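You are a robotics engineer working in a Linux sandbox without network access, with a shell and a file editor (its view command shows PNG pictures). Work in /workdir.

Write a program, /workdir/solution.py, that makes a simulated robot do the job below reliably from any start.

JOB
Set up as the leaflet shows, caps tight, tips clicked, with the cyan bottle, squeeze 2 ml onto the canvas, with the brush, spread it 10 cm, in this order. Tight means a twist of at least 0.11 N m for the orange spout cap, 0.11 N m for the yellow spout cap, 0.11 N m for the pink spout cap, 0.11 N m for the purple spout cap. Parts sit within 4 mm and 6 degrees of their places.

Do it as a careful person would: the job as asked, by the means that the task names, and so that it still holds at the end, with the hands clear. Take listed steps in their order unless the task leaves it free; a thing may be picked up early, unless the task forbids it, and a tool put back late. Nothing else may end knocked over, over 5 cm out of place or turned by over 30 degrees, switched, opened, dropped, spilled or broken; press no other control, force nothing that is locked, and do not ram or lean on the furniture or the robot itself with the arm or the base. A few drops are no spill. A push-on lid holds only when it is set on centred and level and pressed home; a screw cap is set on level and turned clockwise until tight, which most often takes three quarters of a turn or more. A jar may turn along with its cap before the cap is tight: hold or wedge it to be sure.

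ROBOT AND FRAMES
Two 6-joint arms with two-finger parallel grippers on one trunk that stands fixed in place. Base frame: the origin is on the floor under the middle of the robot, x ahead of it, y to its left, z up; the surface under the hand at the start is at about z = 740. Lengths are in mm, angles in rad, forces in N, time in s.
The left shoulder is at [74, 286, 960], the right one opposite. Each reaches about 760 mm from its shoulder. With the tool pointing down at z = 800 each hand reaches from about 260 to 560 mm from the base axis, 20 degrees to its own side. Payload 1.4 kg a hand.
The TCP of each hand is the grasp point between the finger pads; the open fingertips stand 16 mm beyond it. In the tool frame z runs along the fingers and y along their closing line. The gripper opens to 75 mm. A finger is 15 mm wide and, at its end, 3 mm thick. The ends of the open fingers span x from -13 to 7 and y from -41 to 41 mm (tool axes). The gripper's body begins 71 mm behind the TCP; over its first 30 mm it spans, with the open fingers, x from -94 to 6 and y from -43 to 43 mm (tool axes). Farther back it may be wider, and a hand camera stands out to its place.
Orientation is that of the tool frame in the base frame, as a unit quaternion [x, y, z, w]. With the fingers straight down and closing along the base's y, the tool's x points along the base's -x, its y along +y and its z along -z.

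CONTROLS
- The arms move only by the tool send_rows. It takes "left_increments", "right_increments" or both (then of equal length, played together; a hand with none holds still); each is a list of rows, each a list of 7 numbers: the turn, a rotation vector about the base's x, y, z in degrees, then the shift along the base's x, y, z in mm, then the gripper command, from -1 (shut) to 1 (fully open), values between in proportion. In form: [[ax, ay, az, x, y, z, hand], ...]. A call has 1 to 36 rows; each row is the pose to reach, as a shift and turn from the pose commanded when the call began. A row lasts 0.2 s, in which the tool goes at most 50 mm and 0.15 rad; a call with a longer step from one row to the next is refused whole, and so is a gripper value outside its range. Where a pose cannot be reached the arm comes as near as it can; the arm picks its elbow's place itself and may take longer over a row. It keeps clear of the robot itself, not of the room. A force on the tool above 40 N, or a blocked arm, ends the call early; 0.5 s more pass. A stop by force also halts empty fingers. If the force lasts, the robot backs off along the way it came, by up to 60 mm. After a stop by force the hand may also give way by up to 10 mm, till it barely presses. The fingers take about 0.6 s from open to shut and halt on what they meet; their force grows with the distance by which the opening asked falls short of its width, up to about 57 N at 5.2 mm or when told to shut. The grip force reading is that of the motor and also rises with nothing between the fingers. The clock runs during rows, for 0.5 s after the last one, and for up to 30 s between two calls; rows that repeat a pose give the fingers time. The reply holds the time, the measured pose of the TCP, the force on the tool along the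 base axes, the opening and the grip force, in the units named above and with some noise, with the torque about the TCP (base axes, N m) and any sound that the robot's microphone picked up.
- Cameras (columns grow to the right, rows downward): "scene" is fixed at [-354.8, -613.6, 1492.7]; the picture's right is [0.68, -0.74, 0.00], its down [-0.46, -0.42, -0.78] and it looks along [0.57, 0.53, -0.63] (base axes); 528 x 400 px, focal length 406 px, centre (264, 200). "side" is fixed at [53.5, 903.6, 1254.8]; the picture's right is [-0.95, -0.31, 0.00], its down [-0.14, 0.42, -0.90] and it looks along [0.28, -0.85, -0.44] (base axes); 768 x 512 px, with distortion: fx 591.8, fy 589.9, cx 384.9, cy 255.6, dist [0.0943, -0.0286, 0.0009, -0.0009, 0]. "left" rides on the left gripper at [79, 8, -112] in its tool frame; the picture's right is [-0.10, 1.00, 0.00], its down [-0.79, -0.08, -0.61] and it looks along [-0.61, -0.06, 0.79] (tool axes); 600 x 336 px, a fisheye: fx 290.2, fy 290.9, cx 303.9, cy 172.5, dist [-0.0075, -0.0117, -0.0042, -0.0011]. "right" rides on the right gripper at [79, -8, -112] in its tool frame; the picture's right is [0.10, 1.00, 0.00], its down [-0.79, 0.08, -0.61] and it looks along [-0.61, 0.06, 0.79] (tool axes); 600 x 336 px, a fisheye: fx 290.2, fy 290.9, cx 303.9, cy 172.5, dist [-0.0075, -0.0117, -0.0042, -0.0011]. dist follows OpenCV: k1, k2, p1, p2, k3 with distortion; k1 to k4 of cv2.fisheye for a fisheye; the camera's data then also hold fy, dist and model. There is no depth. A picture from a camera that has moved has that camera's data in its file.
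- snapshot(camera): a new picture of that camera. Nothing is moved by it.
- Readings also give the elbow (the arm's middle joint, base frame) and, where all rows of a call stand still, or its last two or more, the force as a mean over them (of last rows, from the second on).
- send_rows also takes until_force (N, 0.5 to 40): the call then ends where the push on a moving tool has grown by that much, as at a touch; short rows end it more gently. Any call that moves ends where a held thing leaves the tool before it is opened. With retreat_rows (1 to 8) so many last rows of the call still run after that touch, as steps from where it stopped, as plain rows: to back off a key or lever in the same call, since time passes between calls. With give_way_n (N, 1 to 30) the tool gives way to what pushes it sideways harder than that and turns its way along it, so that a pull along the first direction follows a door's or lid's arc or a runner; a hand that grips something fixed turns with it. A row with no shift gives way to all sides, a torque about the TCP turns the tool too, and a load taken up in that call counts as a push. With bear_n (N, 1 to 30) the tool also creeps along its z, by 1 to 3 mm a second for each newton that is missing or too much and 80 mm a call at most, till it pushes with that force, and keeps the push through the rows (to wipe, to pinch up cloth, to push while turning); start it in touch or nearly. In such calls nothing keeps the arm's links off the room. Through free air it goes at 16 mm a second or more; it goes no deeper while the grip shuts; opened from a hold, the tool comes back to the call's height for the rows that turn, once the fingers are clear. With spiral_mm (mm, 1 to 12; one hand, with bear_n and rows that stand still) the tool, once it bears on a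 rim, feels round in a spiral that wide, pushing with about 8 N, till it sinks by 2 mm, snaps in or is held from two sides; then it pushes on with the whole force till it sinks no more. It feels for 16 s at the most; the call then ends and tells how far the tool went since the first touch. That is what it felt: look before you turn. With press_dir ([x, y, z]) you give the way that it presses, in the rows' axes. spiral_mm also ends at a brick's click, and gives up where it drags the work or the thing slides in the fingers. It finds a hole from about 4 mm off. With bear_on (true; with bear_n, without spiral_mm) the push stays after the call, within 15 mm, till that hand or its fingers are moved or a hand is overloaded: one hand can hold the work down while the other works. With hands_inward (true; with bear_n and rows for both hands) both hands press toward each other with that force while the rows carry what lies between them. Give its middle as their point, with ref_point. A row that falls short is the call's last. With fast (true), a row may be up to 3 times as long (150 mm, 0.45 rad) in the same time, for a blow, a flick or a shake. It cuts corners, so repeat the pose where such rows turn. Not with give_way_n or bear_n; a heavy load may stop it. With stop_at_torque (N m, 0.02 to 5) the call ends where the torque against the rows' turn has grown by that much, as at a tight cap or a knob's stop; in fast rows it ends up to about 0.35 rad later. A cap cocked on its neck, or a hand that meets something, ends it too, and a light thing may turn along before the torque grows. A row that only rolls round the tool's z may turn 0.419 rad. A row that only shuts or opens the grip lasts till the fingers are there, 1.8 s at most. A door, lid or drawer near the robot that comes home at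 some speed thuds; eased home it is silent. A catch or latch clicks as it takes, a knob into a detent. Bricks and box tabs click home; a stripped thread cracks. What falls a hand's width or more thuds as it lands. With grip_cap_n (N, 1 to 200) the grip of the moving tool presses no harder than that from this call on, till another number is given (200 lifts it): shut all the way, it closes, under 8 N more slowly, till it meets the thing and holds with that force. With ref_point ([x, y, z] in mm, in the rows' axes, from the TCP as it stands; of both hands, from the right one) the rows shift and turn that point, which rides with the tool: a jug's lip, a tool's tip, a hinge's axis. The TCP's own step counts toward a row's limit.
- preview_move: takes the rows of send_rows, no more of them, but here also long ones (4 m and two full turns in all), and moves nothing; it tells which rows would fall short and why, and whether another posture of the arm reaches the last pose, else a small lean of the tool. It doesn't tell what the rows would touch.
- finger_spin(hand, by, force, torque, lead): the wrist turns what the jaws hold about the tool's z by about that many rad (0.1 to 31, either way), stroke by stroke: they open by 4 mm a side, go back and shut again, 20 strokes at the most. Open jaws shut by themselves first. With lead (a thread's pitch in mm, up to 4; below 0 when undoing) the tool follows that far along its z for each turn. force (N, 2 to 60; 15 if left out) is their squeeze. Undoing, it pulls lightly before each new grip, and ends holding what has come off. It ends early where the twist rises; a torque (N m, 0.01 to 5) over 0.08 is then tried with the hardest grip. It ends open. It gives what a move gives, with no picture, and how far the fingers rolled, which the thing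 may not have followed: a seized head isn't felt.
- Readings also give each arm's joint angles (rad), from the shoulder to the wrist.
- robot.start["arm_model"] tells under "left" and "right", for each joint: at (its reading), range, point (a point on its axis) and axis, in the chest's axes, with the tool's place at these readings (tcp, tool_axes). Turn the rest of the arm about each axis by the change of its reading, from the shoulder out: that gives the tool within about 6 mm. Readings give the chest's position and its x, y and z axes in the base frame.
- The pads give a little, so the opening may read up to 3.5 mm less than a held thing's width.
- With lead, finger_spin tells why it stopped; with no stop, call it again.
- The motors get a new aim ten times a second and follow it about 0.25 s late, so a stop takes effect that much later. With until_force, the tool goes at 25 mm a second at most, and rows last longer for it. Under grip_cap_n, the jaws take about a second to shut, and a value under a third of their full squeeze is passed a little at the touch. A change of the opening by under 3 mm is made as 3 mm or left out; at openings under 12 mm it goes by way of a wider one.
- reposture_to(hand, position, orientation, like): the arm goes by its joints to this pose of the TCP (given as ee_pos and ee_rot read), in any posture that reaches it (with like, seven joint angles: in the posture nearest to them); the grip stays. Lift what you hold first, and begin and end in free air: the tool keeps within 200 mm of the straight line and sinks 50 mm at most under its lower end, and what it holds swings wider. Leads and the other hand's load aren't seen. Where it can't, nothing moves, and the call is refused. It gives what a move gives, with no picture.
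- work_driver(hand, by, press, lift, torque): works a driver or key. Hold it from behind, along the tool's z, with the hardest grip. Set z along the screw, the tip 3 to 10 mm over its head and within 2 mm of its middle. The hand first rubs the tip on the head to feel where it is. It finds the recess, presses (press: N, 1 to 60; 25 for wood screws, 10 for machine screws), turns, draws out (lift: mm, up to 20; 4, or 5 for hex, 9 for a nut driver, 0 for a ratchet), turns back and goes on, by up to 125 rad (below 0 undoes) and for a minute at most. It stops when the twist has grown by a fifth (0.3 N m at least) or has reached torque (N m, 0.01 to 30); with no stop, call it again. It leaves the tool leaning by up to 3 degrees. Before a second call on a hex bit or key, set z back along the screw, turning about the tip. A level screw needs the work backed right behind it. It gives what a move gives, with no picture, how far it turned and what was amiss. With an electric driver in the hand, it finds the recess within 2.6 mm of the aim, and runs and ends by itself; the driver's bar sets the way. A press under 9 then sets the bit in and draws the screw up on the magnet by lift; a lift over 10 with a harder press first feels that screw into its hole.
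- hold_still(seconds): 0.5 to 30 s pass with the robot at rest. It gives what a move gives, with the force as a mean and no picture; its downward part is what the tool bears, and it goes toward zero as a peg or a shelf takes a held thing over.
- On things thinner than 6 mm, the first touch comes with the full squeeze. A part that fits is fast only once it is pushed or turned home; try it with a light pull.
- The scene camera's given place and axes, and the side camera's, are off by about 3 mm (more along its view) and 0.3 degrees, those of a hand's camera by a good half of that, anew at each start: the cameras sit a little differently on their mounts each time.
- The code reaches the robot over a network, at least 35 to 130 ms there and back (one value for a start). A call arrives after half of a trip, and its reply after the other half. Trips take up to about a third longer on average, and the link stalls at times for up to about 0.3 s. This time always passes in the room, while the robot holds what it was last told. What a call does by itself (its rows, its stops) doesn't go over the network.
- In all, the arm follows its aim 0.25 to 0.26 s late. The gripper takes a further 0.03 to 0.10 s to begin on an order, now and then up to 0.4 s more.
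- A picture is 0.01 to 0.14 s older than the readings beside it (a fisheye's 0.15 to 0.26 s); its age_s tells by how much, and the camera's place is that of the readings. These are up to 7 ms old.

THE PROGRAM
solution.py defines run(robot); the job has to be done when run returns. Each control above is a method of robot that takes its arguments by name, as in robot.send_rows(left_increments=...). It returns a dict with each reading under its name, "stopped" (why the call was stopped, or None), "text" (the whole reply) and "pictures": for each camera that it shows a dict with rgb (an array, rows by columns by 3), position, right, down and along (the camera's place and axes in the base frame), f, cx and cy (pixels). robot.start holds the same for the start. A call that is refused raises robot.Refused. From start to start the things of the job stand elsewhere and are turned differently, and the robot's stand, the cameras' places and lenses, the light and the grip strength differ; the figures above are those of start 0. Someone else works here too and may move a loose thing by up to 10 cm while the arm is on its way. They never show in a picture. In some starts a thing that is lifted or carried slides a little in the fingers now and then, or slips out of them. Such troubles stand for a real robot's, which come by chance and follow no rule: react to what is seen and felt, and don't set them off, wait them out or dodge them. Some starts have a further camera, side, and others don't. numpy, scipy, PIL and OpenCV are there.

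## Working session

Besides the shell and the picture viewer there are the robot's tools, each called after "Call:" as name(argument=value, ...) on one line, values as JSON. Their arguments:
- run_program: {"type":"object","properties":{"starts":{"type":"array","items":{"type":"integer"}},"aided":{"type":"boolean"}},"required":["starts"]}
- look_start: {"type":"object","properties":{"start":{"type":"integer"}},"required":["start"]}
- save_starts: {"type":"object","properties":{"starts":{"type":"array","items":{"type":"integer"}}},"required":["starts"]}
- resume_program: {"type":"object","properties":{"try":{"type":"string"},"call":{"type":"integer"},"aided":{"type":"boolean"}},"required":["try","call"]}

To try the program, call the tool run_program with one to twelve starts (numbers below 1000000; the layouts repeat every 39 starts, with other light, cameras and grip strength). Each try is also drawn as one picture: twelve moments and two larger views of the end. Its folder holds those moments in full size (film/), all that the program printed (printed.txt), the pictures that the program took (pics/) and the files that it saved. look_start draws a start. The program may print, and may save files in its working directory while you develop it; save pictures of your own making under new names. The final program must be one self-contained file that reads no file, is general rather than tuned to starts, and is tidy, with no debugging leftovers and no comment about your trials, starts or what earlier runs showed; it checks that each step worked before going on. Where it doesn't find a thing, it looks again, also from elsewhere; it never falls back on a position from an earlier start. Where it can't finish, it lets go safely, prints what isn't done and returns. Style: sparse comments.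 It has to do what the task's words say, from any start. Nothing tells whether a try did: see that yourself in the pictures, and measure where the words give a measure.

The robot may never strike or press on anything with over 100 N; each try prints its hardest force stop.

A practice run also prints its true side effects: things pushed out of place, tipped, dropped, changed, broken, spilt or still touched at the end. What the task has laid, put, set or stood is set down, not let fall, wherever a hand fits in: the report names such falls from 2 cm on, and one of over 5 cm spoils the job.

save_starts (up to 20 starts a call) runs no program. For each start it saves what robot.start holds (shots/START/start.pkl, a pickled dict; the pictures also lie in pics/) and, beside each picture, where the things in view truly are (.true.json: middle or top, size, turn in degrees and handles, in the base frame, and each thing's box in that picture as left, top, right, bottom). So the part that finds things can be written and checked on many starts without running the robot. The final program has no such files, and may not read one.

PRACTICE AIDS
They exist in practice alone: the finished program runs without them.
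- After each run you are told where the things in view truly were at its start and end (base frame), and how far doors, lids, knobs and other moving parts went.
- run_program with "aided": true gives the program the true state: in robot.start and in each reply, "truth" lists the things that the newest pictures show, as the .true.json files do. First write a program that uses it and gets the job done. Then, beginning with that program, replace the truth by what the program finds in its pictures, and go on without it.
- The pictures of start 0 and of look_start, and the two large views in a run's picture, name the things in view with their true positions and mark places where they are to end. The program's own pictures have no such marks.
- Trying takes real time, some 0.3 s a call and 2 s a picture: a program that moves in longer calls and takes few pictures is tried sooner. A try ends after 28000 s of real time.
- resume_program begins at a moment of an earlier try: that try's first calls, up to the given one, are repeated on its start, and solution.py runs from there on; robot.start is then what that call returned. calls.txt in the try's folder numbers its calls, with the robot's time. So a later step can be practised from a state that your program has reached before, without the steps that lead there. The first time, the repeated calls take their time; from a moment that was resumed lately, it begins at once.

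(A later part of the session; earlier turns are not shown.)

```bash
cd /workdir/w; cat src/h_paint.py; cat src/g_job.py
```

```text
# ---------------------------------------------------------------- painting

NOZZLE, DRAWN_BACK, BRISTLES = shift(0, 0, -158), shift(0, 0, -50), shift(-122, 0, -2)
CANVAS_TOP = CANVAS_LEVEL + 17.6
DOSE, STROKE, OVERRUN = 2.0, 100.0, 18.0
CELL, JOG, THROW = 0.5, 4.0, 13.0


def paint_patch(view, surface, halves, place, hiders):
    """The cells of a level surface that the patch of cyan paint nearest to a place on it covers."""
    xs, ys = (np.arange(-half, half, CELL) for half in halves)
    cells = grid(xs, ys, [1.0]).reshape(len(xs), len(ys), 3)
    pixels = view.project(apply(surface, cells))
    shown = view.sample(view.clear * (1 - view.silhouette([hull for thing in hiders for hull in thing.hulls()], 3)), pixels, False) > 0
    labels, count = ndimage.label(ndimage.binary_opening((view.sample(view.layer("teal"), pixels) > 0.5) & shown, iterations=3))
    if count == 0:
        return np.zeros((0, 3))
    nearness = np.exp(-(norm(cells[..., :2] - place[:2]) / 25) ** 2)
    patch = labels == 1 + ndimage.sum(nearness, labels, np.arange(count) + 1).argmax()
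    around = ndimage.binary_dilation(patch, iterations=8) & shown
    red = view.sample(view.layer("colour")[..., 0].copy(), pixels)
    edge = (np.median(red[patch]) + np.median(red[ndimage.binary_dilation(around, iterations=4) & ~around])) / 2
    patch = ndimage.binary_fill_holes(around & (red < edge) | ndimage.binary_erosion(patch, iterations=3))
    DEV.patch(view, pixels, patch)  # dev
    return cells[patch]


def volume_of(cells):
    """A low guess at the ml in a round blob, by the widest circle in it; a wider blob also stands thicker."""
    if len(cells) < 20:
        return 0.0
    index = np.round((cells[:, :2] - cells[:, :2].min(0)) / CELL).astype(int) + 1
    mask = np.zeros(index.max(0) + 2, bool)
    mask[tuple(index.T)] = True
    radius = ndimage.distance_transform_edt(mask).max() * CELL
    DEV.note("blob diameter", 2 * radius, 2 * np.sqrt(len(cells) / np.pi) * CELL)  # dev
    return 1.3e-3 * (np.pi * radius ** 2) ** 1.15


class Painter(Job):
    spot, way, volume, reach = None, None, 0.0, 0.0

    def aims(self, arm, place, hold):
        """Poses of the cyan bottle with its nozzle over a place, and what each costs with a hold."""
        azimuth, dip, spin = grid(np.arange(0, 360, 15), (20, 30, 40), np.arange(0, 360, 15)).T * DEG
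        poses = shift(*place) @ turn("z", azimuth) @ shift(-THROW, 0, 32) @ turn("y", np.pi / 2 + dip) @ turn("z", spin) @ NOZZLE
        way = np.array([poses @ hold, poses @ DRAWN_BACK @ hold])
        return poses, self.rate_way(arm, way, 45, (self.cyan,), True) + 12 * (dip - 35 * DEG) ** 2 + 8 * way[0, :, 2, 1] ** 2

    def plan_squeeze(self, place):
        """The best way to take the cyan bottle and point it at a place: (cost, arm, hold)."""
        arm, holds = self.nearest(self.cyan.pose[:3, 3]), holds_of(self.cyan)
        costs = self.rate(arm, self.cyan, Site(None, self.cyan.pose), holds)
        costs += [[self.aims(arm, place, hold)[1].min()] for hold in holds]
        tilt, spin = np.unravel_index(costs.argmin(), costs.shape)
        return costs.min(), arm, spins_of(self.cyan)[spin] @ holds[tilt]

    def plan_stroke(self, start, end):
        """The best way to drag the bristles from start to end: (cost, arm, hold, the brush's slant)."""
        azimuth, pitch = grid(np.arange(0, 360, 12), (22, 30, 40)).T * DEG
        slants = turn("z", azimuth) @ turn("y", pitch) @ BRISTLES
        trailing = np.c_[np.cos(azimuth), np.sin(azimuth)] @ (start - end)[:2] / norm(start - end)
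        way = shift(*np.array([start, (start + end) / 2, end, start + (0, 0, 30), end + (0, 0, 30)]).T)[:, None] @ slants
        holds, best = holds_of(self.brush), (np.inf,)
        for arm in self.arms:
            for hold, cost in zip(holds, self.rate(arm, self.brush, Site(None, self.brush.pose), holds)[:, 0]):
                if cost < best[0]:
                    there = self.rate_way(arm, way @ hold, 18, (self.brush,)) + (np.pi - lean(slants @ hold)) ** 2
                    there += np.where(trailing > -0.1, 8 * (1 - trailing) ** 2, np.inf) + 6 * (pitch - 35 * DEG) ** 2
                    if cost + there.min() < best[0]:
                        best = cost + there.min(), arm, hold, slants[there.argmin()]
        return best

    def plan_painting(self):
        """Where on the canvas the paint is to go, and which way it is to be spread."""
        options = []
        for side in 1, -1:
            ends = np.array([(-15, side * 55, 17.6), (-15, side * (55 - STROKE - OVERRUN), 17.6)])
            start, end = apply(self.canvas.pose, ends)
            a, b = self.plan_squeeze(start), self.plan_stroke(start, end)
            DEV.note("painting", side, a[0], b[0], *([b[1].side, 180 - lean(b[2]) / DEG, heading(b[3]) / DEG, lean(b[3]) / DEG, 180 - lean(b[3] @ b[2]) / DEG] if len(b) > 1 else []))  # dev
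            options.append((a[0] + b[0], ends[0], np.array([0.0, -side, 0.0])))
        return min(options, key=lambda option: option[0])[1:]

    def paint_cells(self, view, hiders):
        return paint_patch(view, self.canvas.pose @ shift(0, 0, 17.6), (60, 123), self.spot, hiders)

    def pulse(self, arm, tool, squeeze):
        """Squeezes briefly; the hand keeps moving, since rows that only change the grip last longer."""
        arm.glide(shift(0, 0, JOG) @ tool)
        DEV.t0 = DEV.t  # dev
        arm.play(arm.motors(shift(0, 0, [JOG / 2, 0]) @ tool), grip_cap_n=squeeze)
        DEV.note("pulse lasted", DEV.t - DEV.t0)  # dev
        arm.play(arm.motors(shift(0, 0, [JOG / 2, JOG, JOG, JOG]) @ tool), grip_cap_n=LIGHT)

    def squeeze_paint(self):
        cyan = self.cyan
        if self.volume >= DOSE:
            return
        self.locate(cyan)
        if cyan.home is not None:
            self.tidy(cyan)
        if self.spot is None:
            self.spot, self.way = self.plan_painting()
        place = apply(self.canvas.pose, self.spot)[0]
        cost, arm, hold = self.plan_squeeze(place)
        if np.isinf(cost):
            raise Failed("the cyan bottle cannot be brought over the canvas")
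        self.pick(arm, cyan, hold)
        self.measure(arm, None, False)
        DEV.dose_test(self, arm)  # dev
        poses, costs = self.aims(arm, place, inverse(cyan.local))
        pose = poses[costs.argmin()]
        DEV.note("aim", costs.min(), lean(pose) / DEG - 90, "az", np.arctan2(pose[1, 2], pose[0, 2]) / DEG, "closing", (pose @ inverse(cyan.local))[2, 1])  # dev
        if np.isinf(costs.min()):
            raise Failed("the cyan bottle lies badly in the hand")
        arm.grip(0, LIGHT)
        self.travel(arm, arm.motors(pose @ inverse(cyan.local)))
        self.watch(arm, place, (self.canvas,), False, 22.0)
        self.measure(arm, None, False)
        squeeze = 12.0
        for _ in range(16):
            self.pulse(arm, pose @ inverse(cyan.local), squeeze)
            arm.glide(pose @ DRAWN_BACK @ inverse(cyan.local))
            cells = self.paint_cells(self.look(self.other(arm)), [cyan, arm.fingers()])
            gain, self.volume = volume_of(cells) - self.volume, volume_of(cells)
            DEV.note("DOSE", squeeze, "volume", self.volume, cells.mean(0) if len(cells) else "")  # dev
            if self.volume >= DOSE:
                self.spot = np.r_[cells.mean(0)[:2], 17.6]
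                return self.put_away(arm)
            squeeze += 1.5 * (gain < 0.05)
        raise Failed("too little paint comes out")

    def spread_paint(self):
        brush = self.brush
        self.locate(brush, 2.0)
        start, end = apply(self.canvas.pose, [self.spot - 15 * self.way, self.spot + (STROKE + OVERRUN) * self.way])
        cost, *plan = self.plan_stroke(start, end)
        if np.isinf(cost):
            raise Failed("the brush cannot be brought over the canvas")
        arm, hold, slant = plan
        self.pick(arm, brush, hold)

        def tool(share, height):
            return shift(0, 0, height) @ shift(*(start + np.multiply.outer(share, end - start)).T) @ slant @ inverse(brush.local)

        for depth in 3, 5:
            self.travel(arm, arm.motors(tool(0, 30)))
            self.measure(arm, None, self.watch(arm, apply(self.canvas.pose, (0, 0, 18))[0], (self.canvas,), False))
            arm.settle(tool(0, 10))
            shares = np.r_[np.zeros(4), np.linspace(0, 1, 25)]
            arm.wiggle(arm.motors(tool(shares, np.interp(np.arange(29), (0, 3), (7, -depth)))), np.full(29, 1.0))
            DEV.both(self, arm, "stroked", [brush])  # dev
            arm.glide(tool(1, 30))
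        self.put_away(arm)
        cells = self.paint_cells(self.check_canvas(), [each.fingers() for each in self.arms])
        self.reach = ((cells - self.spot) @ self.way).max(initial=0.0)
        DEV.note("SMEAR", self.reach)  # dev
        if self.reach < STROKE + 3:
            raise Failed("the paint is not spread far enough")
        if self.canvas_miss() > 3.6:
            self.place_canvas()

    def steps(self):
        """The job's steps in their order, each as (name, method, arguments...)."""
        parts = ("bottle", self.place_bottle), ("cap", self.screw), ("tip", self.fit_tip)
        return [*((f"riser {k + 1}", self.place_riser, k) for k in range(len(FRAMES))), ("canvas", self.place_canvas),
                *((f"{colour} {part}", step, k) for part, step in parts for k, colour in enumerate(COLOURS)),
                ("drip cup", self.place_cup), ("checking the canvas", self.place_canvas, 3.4),
                ("squeezing the paint", self.squeeze_paint), ("cyan bottle back", self.tidy, self.cyan),
                ("spreading the paint", self.spread_paint), ("brush back", self.tidy, self.brush)]


def run(robot):
    job = Painter(robot)
    steps = job.steps()
    try:
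        job.survey()
        while steps:
            job.insist(*steps[0][1:])
            steps.pop(0)
        print(f"Done: about {job.volume:.1f} ml of paint, spread by {job.reach / 10:.1f} cm.")
    except Failed as trouble:
        print(f"Stopped, as {trouble}. Not done: {', '.join(step[0] for step in steps)}.")
    job.withdraw()


# ---------------------------------------------------------------- the job

CAP_START, CAP_SEAT, PITCH = 103.3, 97.3, 3.0
CANVAS_LEVEL = MAT + 60.5


def canvas_holds():
    """Level tool poses in the canvas's frame that pinch its edge."""
    edges = [(side * 60, y, 90 + side * 90) for y in np.arange(-112, 113, 16) for side in (1, -1)]
    edges += [(x, side * 122, -90 * side) for x in np.arange(-48, 49, 8) for side in (1, -1)]
    x, y, azimuth, roll = np.array([(x, y, azimuth + swing, roll) for x, y, azimuth in edges
                                    for swing in range(-55, 56, 5) for roll in (90, -90)]).T
    return hand_pose(np.c_[x, y, np.full(len(x), 8.6)], azimuth * DEG, np.pi / 2) @ turn("z", roll * DEG)


def dipped(tool, angle, pivot=None):
    """Points a level tool downward by an angle, about the middle of its pads or another pivot."""
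    pivot = apply(tool, (0, 0, 8))[..., 0, :] if pivot is None else pivot
    return swung(tool, pivot, np.cross((0, 0, 1), tool[..., :3, 2]) * np.asarray(angle)[..., None])


class Job(Hands):
    canvas_dip = 0.0

    def place_riser(self, k):
        site = Site(self.tray, shift(*FRAMES[k], MAT), 5.0)
        waiting = self.risers[k:]
        waiting.sort(key=lambda riser: -1 if riser.site else np.inf if riser.lost else self.leg(riser, Site(None, riser.pose), site)[0])
        self.risers[k:] = waiting
        self.move(waiting[0], site)

    def least_dip(self, arm, pose, holds):
        """For each hold on the canvas, how far the hand must point downward to reach it, and at what further cost."""
        dips, costs = np.full((2, len(holds)), np.inf)
        for dip in np.array([0, 3, 5, 7, 10, 13, 16, 20, 24, 28]) * DEG:
            left = np.isinf(dips)
            tools = dipped(pose @ holds[left], dip)
            cost = self.rate_way(arm, np.array([tools, clear_of(self.canvas, tools), shift(0, 0, 35) @ tools]), 36, (self.canvas,))
            dips[left], costs[left] = np.where(cost < 9, dip, np.inf), cost
        return dips, costs

    def place_canvas(self, tolerance=2.6):
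        canvas, arm, allowance = self.canvas, self.arms[0], np.zeros(2)
        canvas.site = Site(self.tray, shift(0, 0, CANVAS_LEVEL))
        if canvas.carrier is self.tray:
            self.check_canvas()
        else:
            self.locate(canvas, 0.0)
        for attempt in range(5):
            if canvas.carrier is self.tray and self.canvas_miss() < min(tolerance + 0.2 * attempt, 3.6):
                return
            self.take_canvas(arm)
            self.lay_canvas(arm, allowance)
            allowance = np.clip(allowance - 0.7 * canvas.local[:2, 3], -8, 8)
        if self.canvas_miss() > 3.6:
            raise Failed("the canvas does not lie in its place")

    def canvas_miss(self):
        return max(norm(self.canvas.local[:2, 3]), abs(heading(self.canvas.local)) / DEG)

    def take_canvas(self, arm):
        canvas, holds = self.canvas, canvas_holds()
        body = np.vstack([HAND_BALLS, np.r_[MOUNTS[arm.side][:3, 3], 18]])
        holds = holds[(canvas.distance(apply(holds, body[:, :3]), np.eye(4)) - body[:, 3]).min(1) > 10]
        end_dips, end_costs = self.least_dip(arm, self.tray.pose @ shift(0, 0, CANVAS_LEVEL), holds)
        holds, end_dips, end_costs = (rows[np.isfinite(end_dips)] for rows in (holds, end_dips, end_costs))
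        dips, costs = self.least_dip(arm, canvas.pose, holds)
        costs += end_costs + (dips / (6 * DEG)) ** 2 + end_dips / DEG
        if not np.isfinite(costs).any():
            raise Failed("the canvas cannot be reached")
        hold, dip, self.canvas_dip = (rows[costs.argmin()] for rows in (holds, dips, end_dips))
        DEV.note("canvas hold", hold[:2, 3], np.arctan2(hold[1, 2], hold[0, 2]) / DEG, hold[2, 1], dip / DEG, self.canvas_dip / DEG, costs.min())  # dev

        canvas.home = planned = canvas.pose
        tool = dipped(planned @ hold, dip)
        self.travel(arm, arm.motors(clear_of(canvas, tool)), 44)
        DEV.draw(self, self.look(arm), "canvas pick", [canvas])  # dev
        arm.settle(clear_of(canvas, tool, 0.6))
        arm.wiggle(arm.motors(tool @ shift(0, 0, np.linspace(-24, 0, 8))), np.linspace(1.3, 0.6, 8))
        DEV.note("at grasp", difference(tool, arm.pose) * D6)  # dev
        arm.grip(0, canvas.grip.squeeze)
        DEV.note("gripped", difference(tool, arm.pose) * D6)  # dev
        if abs(arm.gap - canvas.grip.width + 1) > 4:
            arm.grip(44)
            arm.glide(clear_of(canvas, arm.target), 8.0)
            raise Failed("the fingers missed the canvas")
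        arm.take(canvas, hold)
        sunk = planned[2, 3] - apply(arm.target @ canvas.local, canvas.points)[:, 2].min()
        arm.glide(shift(0, 0, sunk + 25) @ arm.target, force=(0, 0, canvas.grip.weight))

    def slid(self, arm, views):
        """Unlike the small things, the canvas can also swing far between the pads."""
        if arm.held is not self.canvas:
            return super().slid(arm, views)
        canvas, others = self.canvas, self.standing()
        near = fit_thing(canvas, canvas.pose, self.in_hand(arm, 3.0, 3.0), views, others)[0]
        far = track(canvas, self.in_hand(arm, 5.0, 7.0), views, others)[0]
        return far if likeness(canvas, far, views, others)[0] > likeness(canvas, near, views, others)[0] + 0.12 else None

    def lay_canvas(self, arm, allowance):
        """Sets the far edge of the canvas on the risers and lets the near one down."""
        canvas, dip = self.canvas, self.canvas_dip

        def level():
            """A canvas that is let down from a slant slides a little away from the hand."""
            tool = self.tray.pose @ shift(*allowance, CANVAS_LEVEL) @ inverse(canvas.local)
            return shift(*tool[:2, 2] * -9 * dip) @ tool

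        corners = apply(self.tray.pose, grid((-58, 58), (-121, 121), [CANVAS_LEVEL]))
        pivot = corners[(corners @ level()[:3, 2]).argmax()]

        def slanted(height):
            return shift(0, 0, height) @ dipped(level(), dip, pivot)

        self.travel(arm, arm.motors(slanted(30)))
        self.watch(arm, apply(canvas.pose, canvas.middle)[0], (), False)
        self.measure(arm, self.tray, True, 3.0, 3.0)
        for _ in range(3):
            arm.settle(slanted(8))
            self.measure(arm, self.tray, True, 1.5, 1.0)
            DEV.note("canvas miss", difference(arm.pose, slanted(8)) * D6)  # dev
            if norm(difference(arm.pose, slanted(8))[:2]) < 1.5:
                break
        arm.wiggle(arm.motors(slanted(np.linspace(7, -2, 7))), np.linspace(1.2, 0.6, 7))
        DEV.note("touched", difference(arm.pose, slanted(0)) * D6)  # dev
        DEV.draw(self, self.look(self.other(arm)), "touched", [canvas])  # dev
        share = np.linspace(0, 1, 11)[1:]
        tools = dipped(dipped(level(), dip * (1 - share), pivot), dip * share)
        arm.forget(self.tray.pose @ shift(0, 0, CANVAS_LEVEL), self.tray)
        canvas.level = CANVAS_LEVEL
        arm.play(arm.motors(tools), np.interp(share, (0, 0.3, 0.6, 1), (13, 21, 27, 36)), np.zeros(3), rest=1)
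        DEV.draw(self, self.look(self.other(arm)), "lowered", [canvas])  # dev
        arm.glide(clear_of(canvas, arm.target), 8.0)
        self.check_canvas(self.look(self.other(arm)))

    def check_canvas(self, view=None):
        """Measures where the canvas lies on the risers; gives the view."""
        canvas = self.canvas
        view = view or self.look_at(apply(canvas.pose, canvas.middle)[0], (canvas,), CANVAS_LEVEL + 160)
        if view is None or not self.refit(canvas, view, 15.0, wide=True):
            canvas.put(canvas.pose)
            canvas.lost = True
            raise Failed("the canvas is not on the risers")
        self.gauge({canvas: spread((3, 3, 0.5), (0.3, 0.3, 2))}, [view])
        canvas.local = shift(*canvas.local[:2, 3], CANVAS_LEVEL) @ turn("z", heading(canvas.local))
        DEV.note("PLACED canvas", difference(canvas.local, shift(0, 0, CANVAS_LEVEL)) * D6, DEV.true(canvas), self.tray.pose[:2, 3])  # dev
        return view

    def put_away(self, arm):
        if arm.held is self.canvas:
            self.lay_canvas(arm, np.zeros(2))
        else:
            super().put_away(arm)

    def place_bottle(self, k):
        self.move(self.bottles[k], Site(self.tray, shift(*HOLES[k], MAT), RACK_TOP - MAT))

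    def sweep(self, cap):
        """The best arm and hold for turning a cap, and the angles between which the hand can swing about it."""
        holds, best = holds_of(cap), (-np.inf,)
        seat = Site(cap.carrier, shift(0, 0, CAP_SEAT), -12)
        for arm in self.arms:
            # A hand that presses sinks at the back, so its camera needs room above the canvas.
            cameras = (seat.pose @ spins_of(cap) @ holds[:, None] @ MOUNTS[arm.side])[..., :3, 3]
            usable = (self.rate(arm, cap, seat, holds) < 9) & (self.canvas.distance(cameras) > 32)
            for hold, tilt, free in zip(holds, TILTS, usable):
                for first in np.flatnonzero(free & ~np.roll(free, 1)):
                    span = 10 * (np.roll(free, -first).argmin() - 1)
                    merit = np.log(min(span, 170) + 1) - 1.5 * tilt ** 2
                    if merit > best[0]:
                        best = merit, arm, hold, 10 * first * DEG, (10 * first + span) * DEG
        if len(best) < 2 or best[3] == best[4]:
            raise Failed(f"the {cap.name} cannot be turned")
        DEV.note("sweep", best[1].side, 180 - lean(best[2]) / DEG, best[3] / DEG, best[4] / DEG)  # dev
        return best[1:]

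    def cap_height(self, arm, cap):
        self.gauge({**self.stack(cap.carrier), cap: spread((0.3, 0.3, 2.5), (0.5, 0.5, 0.01))}, [self.look(arm)])
        cap.local = shift(0, 0, cap.local[2, 3])
        DEV.note("cap height", cap.local[2, 3])  # dev
        return cap.local[2, 3]

    def stroke(self, arm, tool, start, end, press, hard):
        """Grips the cap, turns it while pressing the bottle down so that it stays, lets go and swings back."""
        count = int(np.ceil(abs(end - start) / 0.12))
        if hard:
            angles, loads = np.linspace(start, end, 9), np.interp(np.arange(9), (0, 2, 6), (0, 0.5, 1))
        else:
            angles, loads = np.r_[start, start, np.linspace(start, end, count + 1)], np.r_[0, 0.6, np.ones(count + 1)]
        back = end + (start - end) * ramp(abs(end - start), 0.13)
        easing = np.array([0.7, 0.35, 0] if hard else [0.4, 0])
        openings = np.r_[np.zeros(len(angles) + len(easing) + 1), np.full(len(back) + 1, 45)]
        angles, loads = np.r_[angles, np.full(len(easing) + 2, end), back], press * np.r_[loads, easing, np.zeros(len(back) + 2)]
        if not arm.play(arm.motors(tool(angles, -loads / 6)), openings, np.outer(loads, (0, 0, -1)), grip_cap_n=200):
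            arm.grip(45)
            arm.glide(tool(end, 12))
            arm.glide(tool(start, 12), 24.0)
            arm.settle(tool(start, 1))

    def screw(self, k):
        cap = self.caps[k]
        if cap.carrier is not self.bottles[k] or cap.lost:
            self.set_cap(k)
        arm, hold, low, high = self.sweep(cap)
        base = cap.carrier.pose

        def tool(angle, height=0.0):
            return shift(*cap.pose[:3, 3]) @ shift(0, 0, height) @ turn("z", heading(base) + angle) @ hold

        self.travel(self.other(arm), PARKED[self.other(arm).side], rest=0)
        self.travel(arm, arm.motors(tool(high, 24)), 45)
        self.look(arm)
        arm.settle(tool(high, 1))
        for _ in range(4):
            above = self.cap_height(arm, cap) - CAP_SEAT
            angle = np.clip(above + 0.7, 0.3, 4.0) / PITCH * 2 * np.pi
            count = int(np.ceil(angle / (high - low)))
            for _ in range(count):
                self.stroke(arm, tool, high, high - angle / count, 8, False)
                cap.local = shift(0, 0, max(cap.local[2, 3] - PITCH * angle / count / (2 * np.pi), CAP_SEAT))
            self.calibration.loosen_tray(1.0, 0.2)
            if above < 3.3:
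                break
        DEV.truth(self, cap)  # dev
        middle, half = (low + high) / 2, min((high - low) / 2, 22 * DEG)
        arm.play(arm.motors(tool(np.linspace(high, middle + half, 2 + int((high - middle - half) / 0.12)))))
        give = norm(difference(*links(arm.goal + np.array([arm.windup(arm.goal, np.array([0, 0, -1.0])), np.zeros(6)]))[-1])[:3])
        DEV.note("give", give)  # dev
        for _ in range(3):
            self.stroke(arm, tool, middle + half, middle - half, min(22, 195 / give), True)
            DEV.truth(self, cap)  # dev
        above = self.cap_height(arm, cap) - CAP_SEAT
        arm.glide(tool(middle + half, RISE))
        if above > 1.3:
            raise Failed(f"the {cap.name} does not go down its thread")
        cap.local = shift(0, 0, CAP_SEAT)

    def set_cap(self, k):
        self.move(self.caps[k], Site(self.bottles[k], shift(0, 0, CAP_START), 110 - CAP_START))

    def fit_tip(self, k):
        self.move(self.tips[k], Site(self.caps[k], shift(0, 0, 29.5), 10.5))

    def place_cup(self):
        self.move(self.cup, Site(self.tray, shift(*HOLES[4], MAT), RACK_TOP - MAT))
```

```bash
cd /workdir/w; cat src/e_world.py
```

```text
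# ---------------------------------------------------------------- what is known of the room

PARKED = {"left": np.array([0.35, 0.0, 1.6, 1.25, 0.0, 0.0]), "right": np.array([-0.15, 0.0, 1.6, 1.25, 0.0, 0.0])}
SURVEY = {"left": [(290, 90, 960, -35, -5), (290, 240, 960, -20, -8), (280, 380, 960, 10, -8), (420, 250, 960, -60, 25),
                   (380, 160, 940, -10, 15)],
          "right": [(290, -90, 975, 35, -3), (280, -270, 975, 20, -5), (270, -400, 975, -10, -5), (440, -320, 975, 0, 12),
                    (430, -230, 975, 65, 25), (400, -160, 975, 10, 15)]}


def postures():
    """Many tool poses from the arm's foot, from which to choose one to look from."""
    q = np.random.default_rng(2).uniform((-1.3, -0.6, 0.6, -0.6, -1.1, -1.6), (1.3, 1.3, 2.4, 1.45, 1.1, 1.6), (150000, 6))
    tools = links(q[joint_room(q) > 0.06])[-1]
    return tools[(tools[:, 0, 3] > 130) & (np.abs(tools[:, 2, 3] - 50) < 150) & (tools[:, 2, 2] < -0.3)]


POSTURES = postures()


def crowding(clearance):
    return np.where(clearance > 0, (7 / (np.abs(clearance) + 1.5)) ** 2, np.inf)


class World:
    """The arms, the things, and the ways of looking at them and of moving among them."""

    def __init__(self, robot):
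        self.robot, self.calibration = robot, Calibration()
        self.arms = [Arm(robot, self.calibration, side) for side in FEET]
        self.tray = Thing("tray", "tray")
        self.tray.put(self.calibration.tray())
        self.canvas, self.brush = Thing("canvas", "canvas", "marble"), Thing("brush", "brush", "orange")
        self.cyan, self.cup = Thing("cyan bottle", "squeeze bottle", "teal"), Thing("drip cup", "cup", "hollow")
        self.risers = [Thing("riser", "riser", "sky") for _ in FRAMES]
        self.bottles, self.caps, self.tips = ([Thing(f"{colour} {kind}", kind, colour) for colour in COLOURS]
                                              for kind in ("bottle", "cap", "tip"))
        self.things = [self.canvas, self.brush, *self.risers, self.cyan, *self.bottles, self.cup, *self.caps, *self.tips]
        self.fixtures = [self.tray]
        self.plate = Thing("base plate", "room", pieces=[block((-90, 172), (-445, 445), (790, 862))])
        self.plate.put(np.eye(4))
        self.room = [self.plate]
        self.white = {}

    def other(self, arm):
        return self.arms[arm is self.arms[0]]

    def solids(self, *without):
        return [thing for thing in self.fixtures + self.things if thing.local is not None
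                and not any(thing is left or thing.rides_on(left) for left in without)]

    def standing(self, *without):
        """What may hide a thing in a picture."""
        return ([thing for thing in self.solids(*without) if thing in self.fixtures or not thing.lost]
                + [self.plate] + [arm.fingers() for arm in self.arms])

    def rests(self, thing):
        """The levels and attitudes in which to seek a thing; one that has been handled may have fallen."""
        if thing.home is None:
            return [(thing.level, np.eye(4))]
        levels = {TABLE, MAT + 2, RACK_TOP, thing.level, self.canvas.level + 17.6}
        rests = [(level, attitude) for level in levels for attitude in thing.attitudes()]
        rises = () if thing.site is None else {0, thing.site.depth}
        return rests + [(thing.site.pose[2, 3] + rise, np.eye(4)) for rise in rises]

    def has_room(self, thing, place, others):
        """Whether a thing could rest at a place: on the table, on another thing, or at the site it was meant for."""
        site = None if thing.site is None else thing.site.pose[:3, 3]
        if site is not None and norm(place - site) < 15 + thing.site.depth and -1 < place[2] - site[2] < thing.site.depth + 1:
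            return True
        x, y = apply(inverse(self.tray.pose), place)[0, :2]
        below, above = np.min([other.distance(place + np.array([(0, 0, -2), (0, 0, 8)])) for other in others], 0)
        return -215 < x < 340 and abs(y) < 700 and above > 4 and (place[2] in (TABLE, thing.level) or below < 6)

    # Looking

    def look(self, arm):
        """Takes a picture and learns from the tray in it where the camera is."""
        picture = self.robot.snapshot(camera=arm.side)["pictures"][arm.side]
        arm.q = solve_joints(inverse(FEET[arm.side]) @ View.stated_pose(picture) @ inverse(MOUNTS[arm.side]))
        view = View(picture, *self.calibration.expect(arm.side, arm.q, arm.drift))
        view.arm, view.q, view.drift = arm, arm.q, arm.drift
        view.clear &= 1 - view.silhouette(finger_hulls(arm.gap), 3, self.calibration.mount(arm.side))
        centres, radii = (rows[2 * len(FINGER_BALLS):] for rows in self.other(arm).balls(self.other(arm).q, 0, False))
        for pixel, size in zip(view.project(centres), radii / norm(centres - view.eye) * view.focal[0]):
            cv2.circle(view.clear, tuple(map(int, pixel)), int(1.1 * size) + 2, 0, -1)
        view.white = self.white.get(arm.side, view.white)
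        view.placed = self.place_view(view)
        if view.placed:
            arm.trim = self.calibration.trim(arm.side, arm.q, arm.drift, view.pose)
            if arm.side not in self.white and view.balance(apply(self.tray.pose, BARE_TABLE)):
                self.white[arm.side] = view.white
        else:
            view.pose = arm.pose @ self.calibration.mount(arm.side)
            view.doubt = spread(0.7, 0.15)
        DEV.viewed(self, view)  # dev
        return view

    def place_view(self, view):
        """Fits a view to the tray, which may have slid; tells whether that worked."""
        calibration, tray, state = self.calibration, self.tray.pose, (view.arm.side, view.q, view.drift)
        hidden = view.silhouette([hull for thing in self.solids() + [self.other(view.arm).fingers()]
                                  if thing is not self.tray and norm(thing.pose[:2, 3] - view.eye[:2]) < 700 for hull in thing.hulls()], 2)
        saved = calibration.covariance.copy()
        best = None
        for slide in (0, 4, 50):
            calibration.loosen_tray(slide, slide / 5)
            view.pose, view.doubt = calibration.expect(*state)
            vague = view.doubt.diagonal()[:3].max() > 3 ** 2 or view.doubt.diagonal()[3:].max() > (0.7 * DEG) ** 2
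            start = None
            if view.doubt.diagonal()[:3].max() > 12 ** 2 or view.doubt.diagonal()[3:].max() > (1.2 * DEG) ** 2:
                start = nudged(view.pose, search(lambda x: tray_match(view, tray, nudged(view.pose, x), hidden), view.doubt))
            fit = fit_camera(view, tray, start, hidden, (8, 5, 3, 2) if vague else (5, 3, 2))
            if fit is None:
                break
            step = difference(fit[0], view.pose)
            surprise = step @ np.linalg.solve(view.doubt, step)
            DEV.note("tray", slide, fit[3], surprise, step * (1, 1, 1, 57.3, 57.3, 57.3))  # dev
            if fit[3] > (0.7 if slide > 10 else 0.55) and surprise < 25:
                best = fit
                break
        if best is None:
            calibration.covariance = saved
            view.pose, view.doubt = calibration.expect(*state)
            return False
        view.doubt = np.linalg.inv(np.linalg.inv(view.doubt) + best[1]) + spread(0.15, 0.03)
        view.pose = calibration.learn(*state, *best[:3])
        self.tray.put(calibration.tray())
        return True

    def seek(self, thing, views, within=np.inf):
        """Searches the views for a thing, near its last place if asked; tells whether it was found."""
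        others = self.standing(thing)

        def allowed(place):
            return (thing.local is None or norm(place[:2] - thing.pose[:2, 3]) < within) and self.has_room(thing, place, others)

        found = find(thing, views, self.rests(thing), others, allowed)
        DEV.note("seek", thing.name, found and (round(float(found[0]), 2), found[1][:3, 3]))  # dev
        if found is None or found[0] < thing.convincing:
            return False
        thing.put(found[1])
        thing.doubt, thing.lost = found[2], False
        return True

    def refit(self, thing, view, slide=4.0, wide=False):
        """Measures a standing thing anew. Gives None if it is out of sight, else whether it is there."""
        others = self.standing(thing)
        doubt = resting(thing, slide) + (0 if thing.home is None else thing.doubt)
        pose, doubt = track(thing, doubt, [view], others) if wide else fit_thing(thing, thing.pose, doubt, [view], others)
        score, count = likeness(thing, pose, [view], others)
        DEV.note("refit", thing.name, score, count, difference(pose, thing.pose) * (1, 1, 1, 57.3, 57.3, 57.3), np.sqrt(doubt.diagonal()[:2]))  # dev
        if count < 10:
            return None
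        if score < thing.convincing:
            return False
        thing.put(pose, thing.carrier)
        thing.doubt, thing.lost = doubt, False
        return True

    def gauge(self, doubts, views):
        """Measures things together with the cameras; each has its own doubt against what carries it."""
        things = list(doubts)
        owners = things + [view.arm for view in views]
        poses = [thing.pose for thing in things] + [view.pose for view in views]
        chain = np.eye(6 * len(owners)).reshape(len(owners), 6, -1)
        for i, thing in enumerate(things):
            if thing.carrier in owners:
                j = owners.index(thing.carrier)
                chain[i] += lever(poses[i][:3, 3] - poses[j][:3, 3]) @ chain[j]
                if j >= len(things):
                    poses[i] = poses[j] @ inverse(self.calibration.mount(thing.carrier.side)) @ thing.local
        chain = chain.reshape(6 * len(owners), -1)
        doubt = chain @ block_diag(*doubts.values(), *(view.doubt for view in views)) @ chain.T
        found, covariance = adjust(things, poses[:len(things)], doubt, views, self.standing())
        for i, owner in enumerate(owners): DEV.note("   gauge", getattr(owner, "name", None) or owner.side, difference(found[i], poses[i]) * D6, np.sqrt(covariance.diagonal()[6 * i:6 * i + 6]) * D6)  # dev
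        for view, pose in zip(views, found[len(things):]):
            view.pose, view.arm.trim = pose, self.calibration.trim(view.arm.side, view.q, view.drift, pose)
        for thing, pose in zip(things, found):
            thing.put(pose, thing.carrier)
        for view in views: DEV.draw(self, view, "gauge", things)  # dev

    def look_both(self, arm):
        """A view from the other hand and one from this one, both placed against the tray as it is now."""
        first, tray = self.look(self.other(arm)), self.tray.pose
        second = self.look(arm)
        if first.placed:
            first.pose = self.tray.pose @ inverse(tray) @ first.pose
        return [first, second]

    def review(self, view):
        """Checks the loose things in a view and follows those that have been moved."""
        for thing in self.things:
            if thing.carrier is None and not thing.lost and norm(thing.pose[:3, 3] - view.eye) < 480:
                score, count = likeness(thing, thing.pose, [view], self.standing(thing))
                if count >= 16 and score < 0.6 * thing.convincing and self.refit(thing, view) is False:
                    thing.lost = True
        for thing in self.things:
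            if thing.lost and thing.home is None:
                self.seek(thing, [view], 140)

    def viewpoints(self, arm, middle, without, floor, across=None, margin=0.0, berth=None):
        """Joint angles from which the hand's camera has a free sight of a place, the best first.

        It looks from above, or else across the line of sight from another eye. With a margin, that much around
        the place must be clear of the other hand and of its load. With a berth, the arm keeps that far from
        the other one, also when that goes down.
        """
        partner, mount = self.other(arm), self.calibration.mount(arm.side)
        tools = np.vstack([arm.target[None], self.calibration.foot(arm.side) @ POSTURES])
        x, y, z = apply(inverse(tools @ mount), middle)[:, 0].T
        good = (np.abs(x) < 0.8 * z) & (y > -0.42 * z) & (y * z < 0.6 * x ** 2 - 0.25 * z ** 2) & (z > 170)
        good &= tools[:, 2, 3] > floor
        q, eyes, aside = arm.motors(tools[good]), (tools[good] @ mount)[:, :3, 3], (x / z)[good]
        reach = norm(eyes - middle)
        rays = (middle - eyes) / reach[:, None]
        way = joint_way(q, arm.goal)
        cost = reach / 100 + np.abs(aside) + way / 400 + (way > 5) + 0.25 * (q[:, 4:] ** 2).sum(1)
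        if across is not None:
            sight = middle - across
            cost += 2.5 / (norm(np.cross(rays, sight / norm(sight))) + 0.01) + 4 * (rays[:, 2] + 0.5) ** 2
        else:
            cost += 4 * (1 + rays[:, 2])
        centres, radii = partner.balls(partner.q, partner.gap, margin > 0)
        along = (centres - middle) @ rays.T
        gaps = np.sqrt(np.maximum(norm(centres - middle)[:, None] ** 2 - np.minimum(along, 0) ** 2, 0)) - radii[:, None]
        cost += np.interp(gaps.min(0), (-3, 4 + margin, 12 + margin), (6, 1, 0))
        best = np.argsort(np.where(joint_room(q) > 0.03, cost, np.inf))[:400]
        q, eyes, cost = q[best], eyes[best], cost[best]
        rays, reach = rays[best], reach[best]  # dev
        for other in self.solids(*self.arms, *without) + self.room[:2]:
            start, ends = apply(inverse(other.pose), middle)[0], apply(inverse(other.pose), eyes)
            for grow, price in (4.0, 4.0), (15.0, 1.0):
                cost += price * np.any([pierces(piece, start, ends, grow, False) for piece in other.pieces], 0)
        if len(q) == 0:
            return q
        roomy = self.clearance(arm, q, 30, partner=partner.held is not None) > 20
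        for drop in (0, 40) if berth else ():
            roomy &= self.apart(arm.balls(q, 30), partner, partner.motors(shift(0, 0, -drop) @ partner.pose)) > berth
        DEV.note("   viewpoints", arm.side, across is not None, len(q), np.sum(roomy), np.sort(cost[roomy])[:3], rays[roomy][cost[roomy].argmin()] if np.any(roomy) else "", reach[roomy][cost[roomy].argmin()] if np.any(roomy) else "")  # dev
        return q[roomy][np.argsort(cost[roomy])]

    def nearest(self, place):
        return min(self.arms, key=lambda arm: norm(FEET[arm.side][:3, 3] - place))

    def look_at(self, place, without=(), floor=TABLE + 185, across=None):
        """Looks at a place with a free hand, the nearer if it can; gives None if neither can."""
        for arm in self.nearest(place), self.other(self.nearest(place)):
            for choice in self.viewpoints(arm, place, without, floor, across)[:1] if arm.held is None else ():
                self.travel(arm, choice, 10)
                view = self.look(arm)
                self.review(view)
                return view
        return None

    def inspect(self, thing, slide=4.0):
        """Looks at a thing from above and measures it; tells whether it is there."""
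        view = self.look_at(apply(thing.pose, thing.middle)[0], (thing,), thing.level + 185)
        there = None if view is None else self.refit(thing, view, slide)
        thing.lost = thing.lost if there is None else not there
        return not thing.lost

    def make_sure(self, thing):
        """Takes a closer look at a find; it takes two views to tell how a thing lies that may have fallen."""
        if thing.home is None or thing.fold == 1:
            return self.inspect(thing)
        middle, thing.lost = apply(thing.pose, thing.middle)[0], True
        first = self.look_at(middle, (thing,), middle[2] + 130)
        second = first and self.look_at(middle, (thing,), middle[2] + 100, first.eye)
        return first is not None and self.seek(thing, [view for view in (first, second) if view], 40 + thing.radius)

    def hunt(self, thing, looks=30):
        """Looks for a lost thing, first around its last place and then all over the table."""
        places = apply(self.tray.pose, grid(np.arange(-170, 300, 90), np.arange(-630, 631, 90), [TABLE]))
        last = self.tray.pose[:3, 3] + (0, -250, TABLE) if thing.local is None else thing.pose[:3, 3]
        places = np.vstack([last, places[np.argsort(norm(places - last))]])
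        for _ in range(looks):
            if len(places) == 0:
                break
            view = self.look_at(places[0] + (0, 0, 10), (thing,), TABLE + 210)
            places = places[1:]
            if view is not None:
                if (not thing.lost or self.seek(thing, [view])) and self.make_sure(thing):
                    return True
                hidden = view.silhouette([hull for other in self.standing(thing, self.tray) if other is not self.plate
                                          for hull in other.hulls()], 4)
                seen = view.sees(places) & (view.sample(hidden, view.project(places), False) == 0) if len(places) else []
                places = places[~(seen & (norm(places - view.eye) < 340))] if len(places) else places
        return False

    def locate(self, thing, accuracy=2.0):
        """Makes sure of a loose thing's place, and looks for others that have gone missing."""
        for other in self.things:
            if other.lost and other.local is not None and other is not thing and not self.hunt(other, 4):
                other.local = None
        if not thing.lost and thing.doubt[:2, :2].trace() > accuracy ** 2:
            self.inspect(thing)
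        if thing.lost and not self.hunt(thing):
            raise Failed(f"the {thing.name} was not found")

    def watch(self, worker, middle, without, across=True, margin=0.0, berth=58.0):
        """Brings the free hand's camera to where it sees what the working hand does at a place."""
        arm, eye = self.other(worker), (worker.pose @ self.calibration.mount(worker.side))[:3, 3]
        for choice in self.viewpoints(arm, middle, without, TABLE + 130, eye if across else None, margin, berth)[:60:20]:
            corners = self.route(arm, choice, arm.gap)[1] if joint_way(arm.goal, choice) > 5 else ()
            if corners is not None:
                if len(corners):
                    self.go(arm, corners, 10)
                return True
        self.travel(arm, PARKED[arm.side])
        return False

    def survey(self):
        """Calibrates both hands on the tray and finds the things."""
        views = []
        for arm in self.arms:
            self.go(arm, PARKED[arm.side], 10, 0)
        for swing in 0, 15, -15:
            for arm in self.arms:
                if arm.side not in self.white:
                    for x, y, z, azimuth, tilt in SURVEY[arm.side]:
                        self.go(arm, arm.motors(hand_pose((x, y, z), (azimuth + swing) * DEG, (tilt + abs(swing) / 2) * DEG)))
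                        views.append(self.look(arm))
                    self.go(arm, PARKED[arm.side], rest=0)
        if len(self.white) < 2:
            raise Failed("the tray was not found")
        for view in views:
            view.white, view.cache = self.white[view.arm.side], {}
            view.placed = view.placed or self.place_view(view)
        for view in views:
            view.pose, view.doubt = self.calibration.expect(view.arm.side, view.q, view.drift)
            fit = fit_camera(view, self.tray.pose)
            if fit is not None and fit[3] > 0.55:
                view.pose = fit[0]
        self.furnish(find_leaflet(views + [View(self.robot.start["pictures"]["scene"])], self.tray.pose))
        for thing in self.things:
            self.seek(thing, views)
        self.locate(self.canvas, np.inf)
        stand = Thing("stand", "stand")
        stand.put(self.canvas.pose @ shift(0, 0, -50))
        self.fixtures.append(stand)
        for thing in self.things:
            if thing.lost:
                self.hunt(thing, 12)
        DEV.surveyed(self, views)  # dev

    def furnish(self, foot):
        """Adds the side wall and the leaflet; an unseen leaflet is given all the room behind the rack."""
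        half = 360 if foot is None else 235
        wedge = Piece([(x, y, z) for y in (-half, half) for x, z in ((-6, 0), (146, 268), (280, 0), (280, 268))])
        leaflet, wall = Thing("leaflet", "room", pieces=[wedge]), Thing("wall", "room", pieces=[block((-300, 500), (-800, -720), (TABLE, 1400))])
        leaflet.put(self.tray.pose @ shift(185, 0, TABLE) if foot is None else foot)
        wall.put(self.tray.pose)
        self.room += [leaflet, wall]

    # Moving

    def clearance(self, arm, q, gap, without=(), load=True, partner=True):
        """The least distance between the arm and the room, for each set of joint angles."""
        centres, radii = arm.balls(q, gap, load)
        above = centres[..., 2] - radii - TABLE
        # The fingertips may go right down to the table.
        above[..., :8] += 12
        least = above.min(-1)
        low, high = centres.min((0, 1)) - 90, centres.max((0, 1)) + 90
        for thing in self.solids(arm, *without) + self.room:
            middle = apply(thing.pose, thing.middle)[0]
            if norm(middle - np.clip(middle, low, high)) < thing.radius:
                least = np.minimum(least, (thing.distance(centres) - radii).min(-1))
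        if partner:
            least = np.minimum(least, self.apart((centres, radii), self.other(arm), self.other(arm).q) - 30)
        return least

    def apart(self, balls, arm, q):
        """How far each set of balls stays from an arm at joint angles."""
        (centres, radii), (there, sizes) = balls, arm.balls(q, arm.gap)
        gaps = cdist(centres.reshape(-1, 3), there[18:]) - sizes[18:]
        return (gaps.min(1).reshape(centres.shape[:2]) - radii).min(-1)

    def route(self, arm, goal, gap):
        """A short and roomy way in joint space: its cost beyond that of the straight way, and its corners."""
        ends = np.array([arm.goal, goal])
        poses = self.calibration.tool(arm.side, ends)
        upright = arm.held is not None and lean(poses @ arm.held.local).max() < 8 * DEG
        inward = (FEET[arm.side][:3, 3] - poses[:, :3, 3]) * (1, 1, 0)
        inward /= norm(inward)[:, None]
        rng = np.random.default_rng(1)
        lifts = grid((0, 35, 80, 130), (0, 35, 80, 130))
        plain = np.zeros((len(lifts), 2, 3))
        plain[..., 2] = lifts
        varied = rng.uniform(0, 120, (40, 2, 1)) * inward + rng.uniform((-25, -25, 20), (25, 25, 220), (40, 2, 3))
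        best, sunk = (np.inf, None), max(3 - self.clearance(arm, ends[:1], gap)[0], 0)
        for offsets in (plain, varied):
            vias = np.clip(arm.motors(shift(*np.moveaxis(offsets, -1, 0)) @ poses), JOINT_LOW + 0.02, JOINT_HIGH - 0.02)
            for pair in vias:
                corners = np.vstack([ends[0], pair, ends[1]])
                length = np.r_[0, np.cumsum(joint_way(corners[:-1], corners[1:]) + 1e-6)]
                if length[-1] / 100 > best[0]:
                    continue
                at = np.linspace(0, length[-1], 3 + int(length[-1] / 22))[1:-1]
                q = np.stack([np.interp(at, length, c) for c in corners.T], 1)
                allowance = np.clip(18 - 0.3 * np.minimum(at, length[-1] - at), 0, None) + np.interp(at, (30, 90), (sunk, 0))
                cost = length[-1] / 100 + 3 * crowding(self.clearance(arm, q, gap) - 10 + allowance).max()
                if upright:
                    cost += (lean(self.calibration.tool(arm.side, q) @ arm.held.local).max() / (14 * DEG)) ** 4
                if cost < best[0]:
                    best = cost, corners[1:]
            if best[0] < joint_way(*ends) / 100 + 4:
                break
        return best[0] - joint_way(*ends) / 100, best[1]

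    def travel(self, arm, goal, opening=None, insist=True, rest=1):
        """Takes an arm to joint angles. With `insist`, the other arm is parked if it is in the way."""
        if joint_way(arm.goal, goal) < 5:
            return
        other, gap = self.other(arm), max(arm.gap, opening or 0)
        insist = insist and other.held is None and joint_way(other.goal, PARKED[other.side]) > 20
        crowded = insist and self.clearance(arm, goal[None], gap, [self.tray, *self.things])[0] < 25
        cost, corners = (np.inf, None) if crowded else self.route(arm, goal, gap)
        if insist and cost > 6:
            self.travel(other, PARKED[other.side], insist=False, rest=0)
            cost, corners = self.route(arm, goal, gap)
        if corners is None:
            raise Failed("no free way for the arm")
        self.go(arm, corners, opening, rest)

    def go(self, arm, corners, opening=None, rest=1):
        arm.trim = np.zeros(6)
        if not arm.follow(corners, 40.0 if arm.held is None else 30.0, opening=opening, rest=rest):
            raise Failed("the arm was stopped on its way")
```

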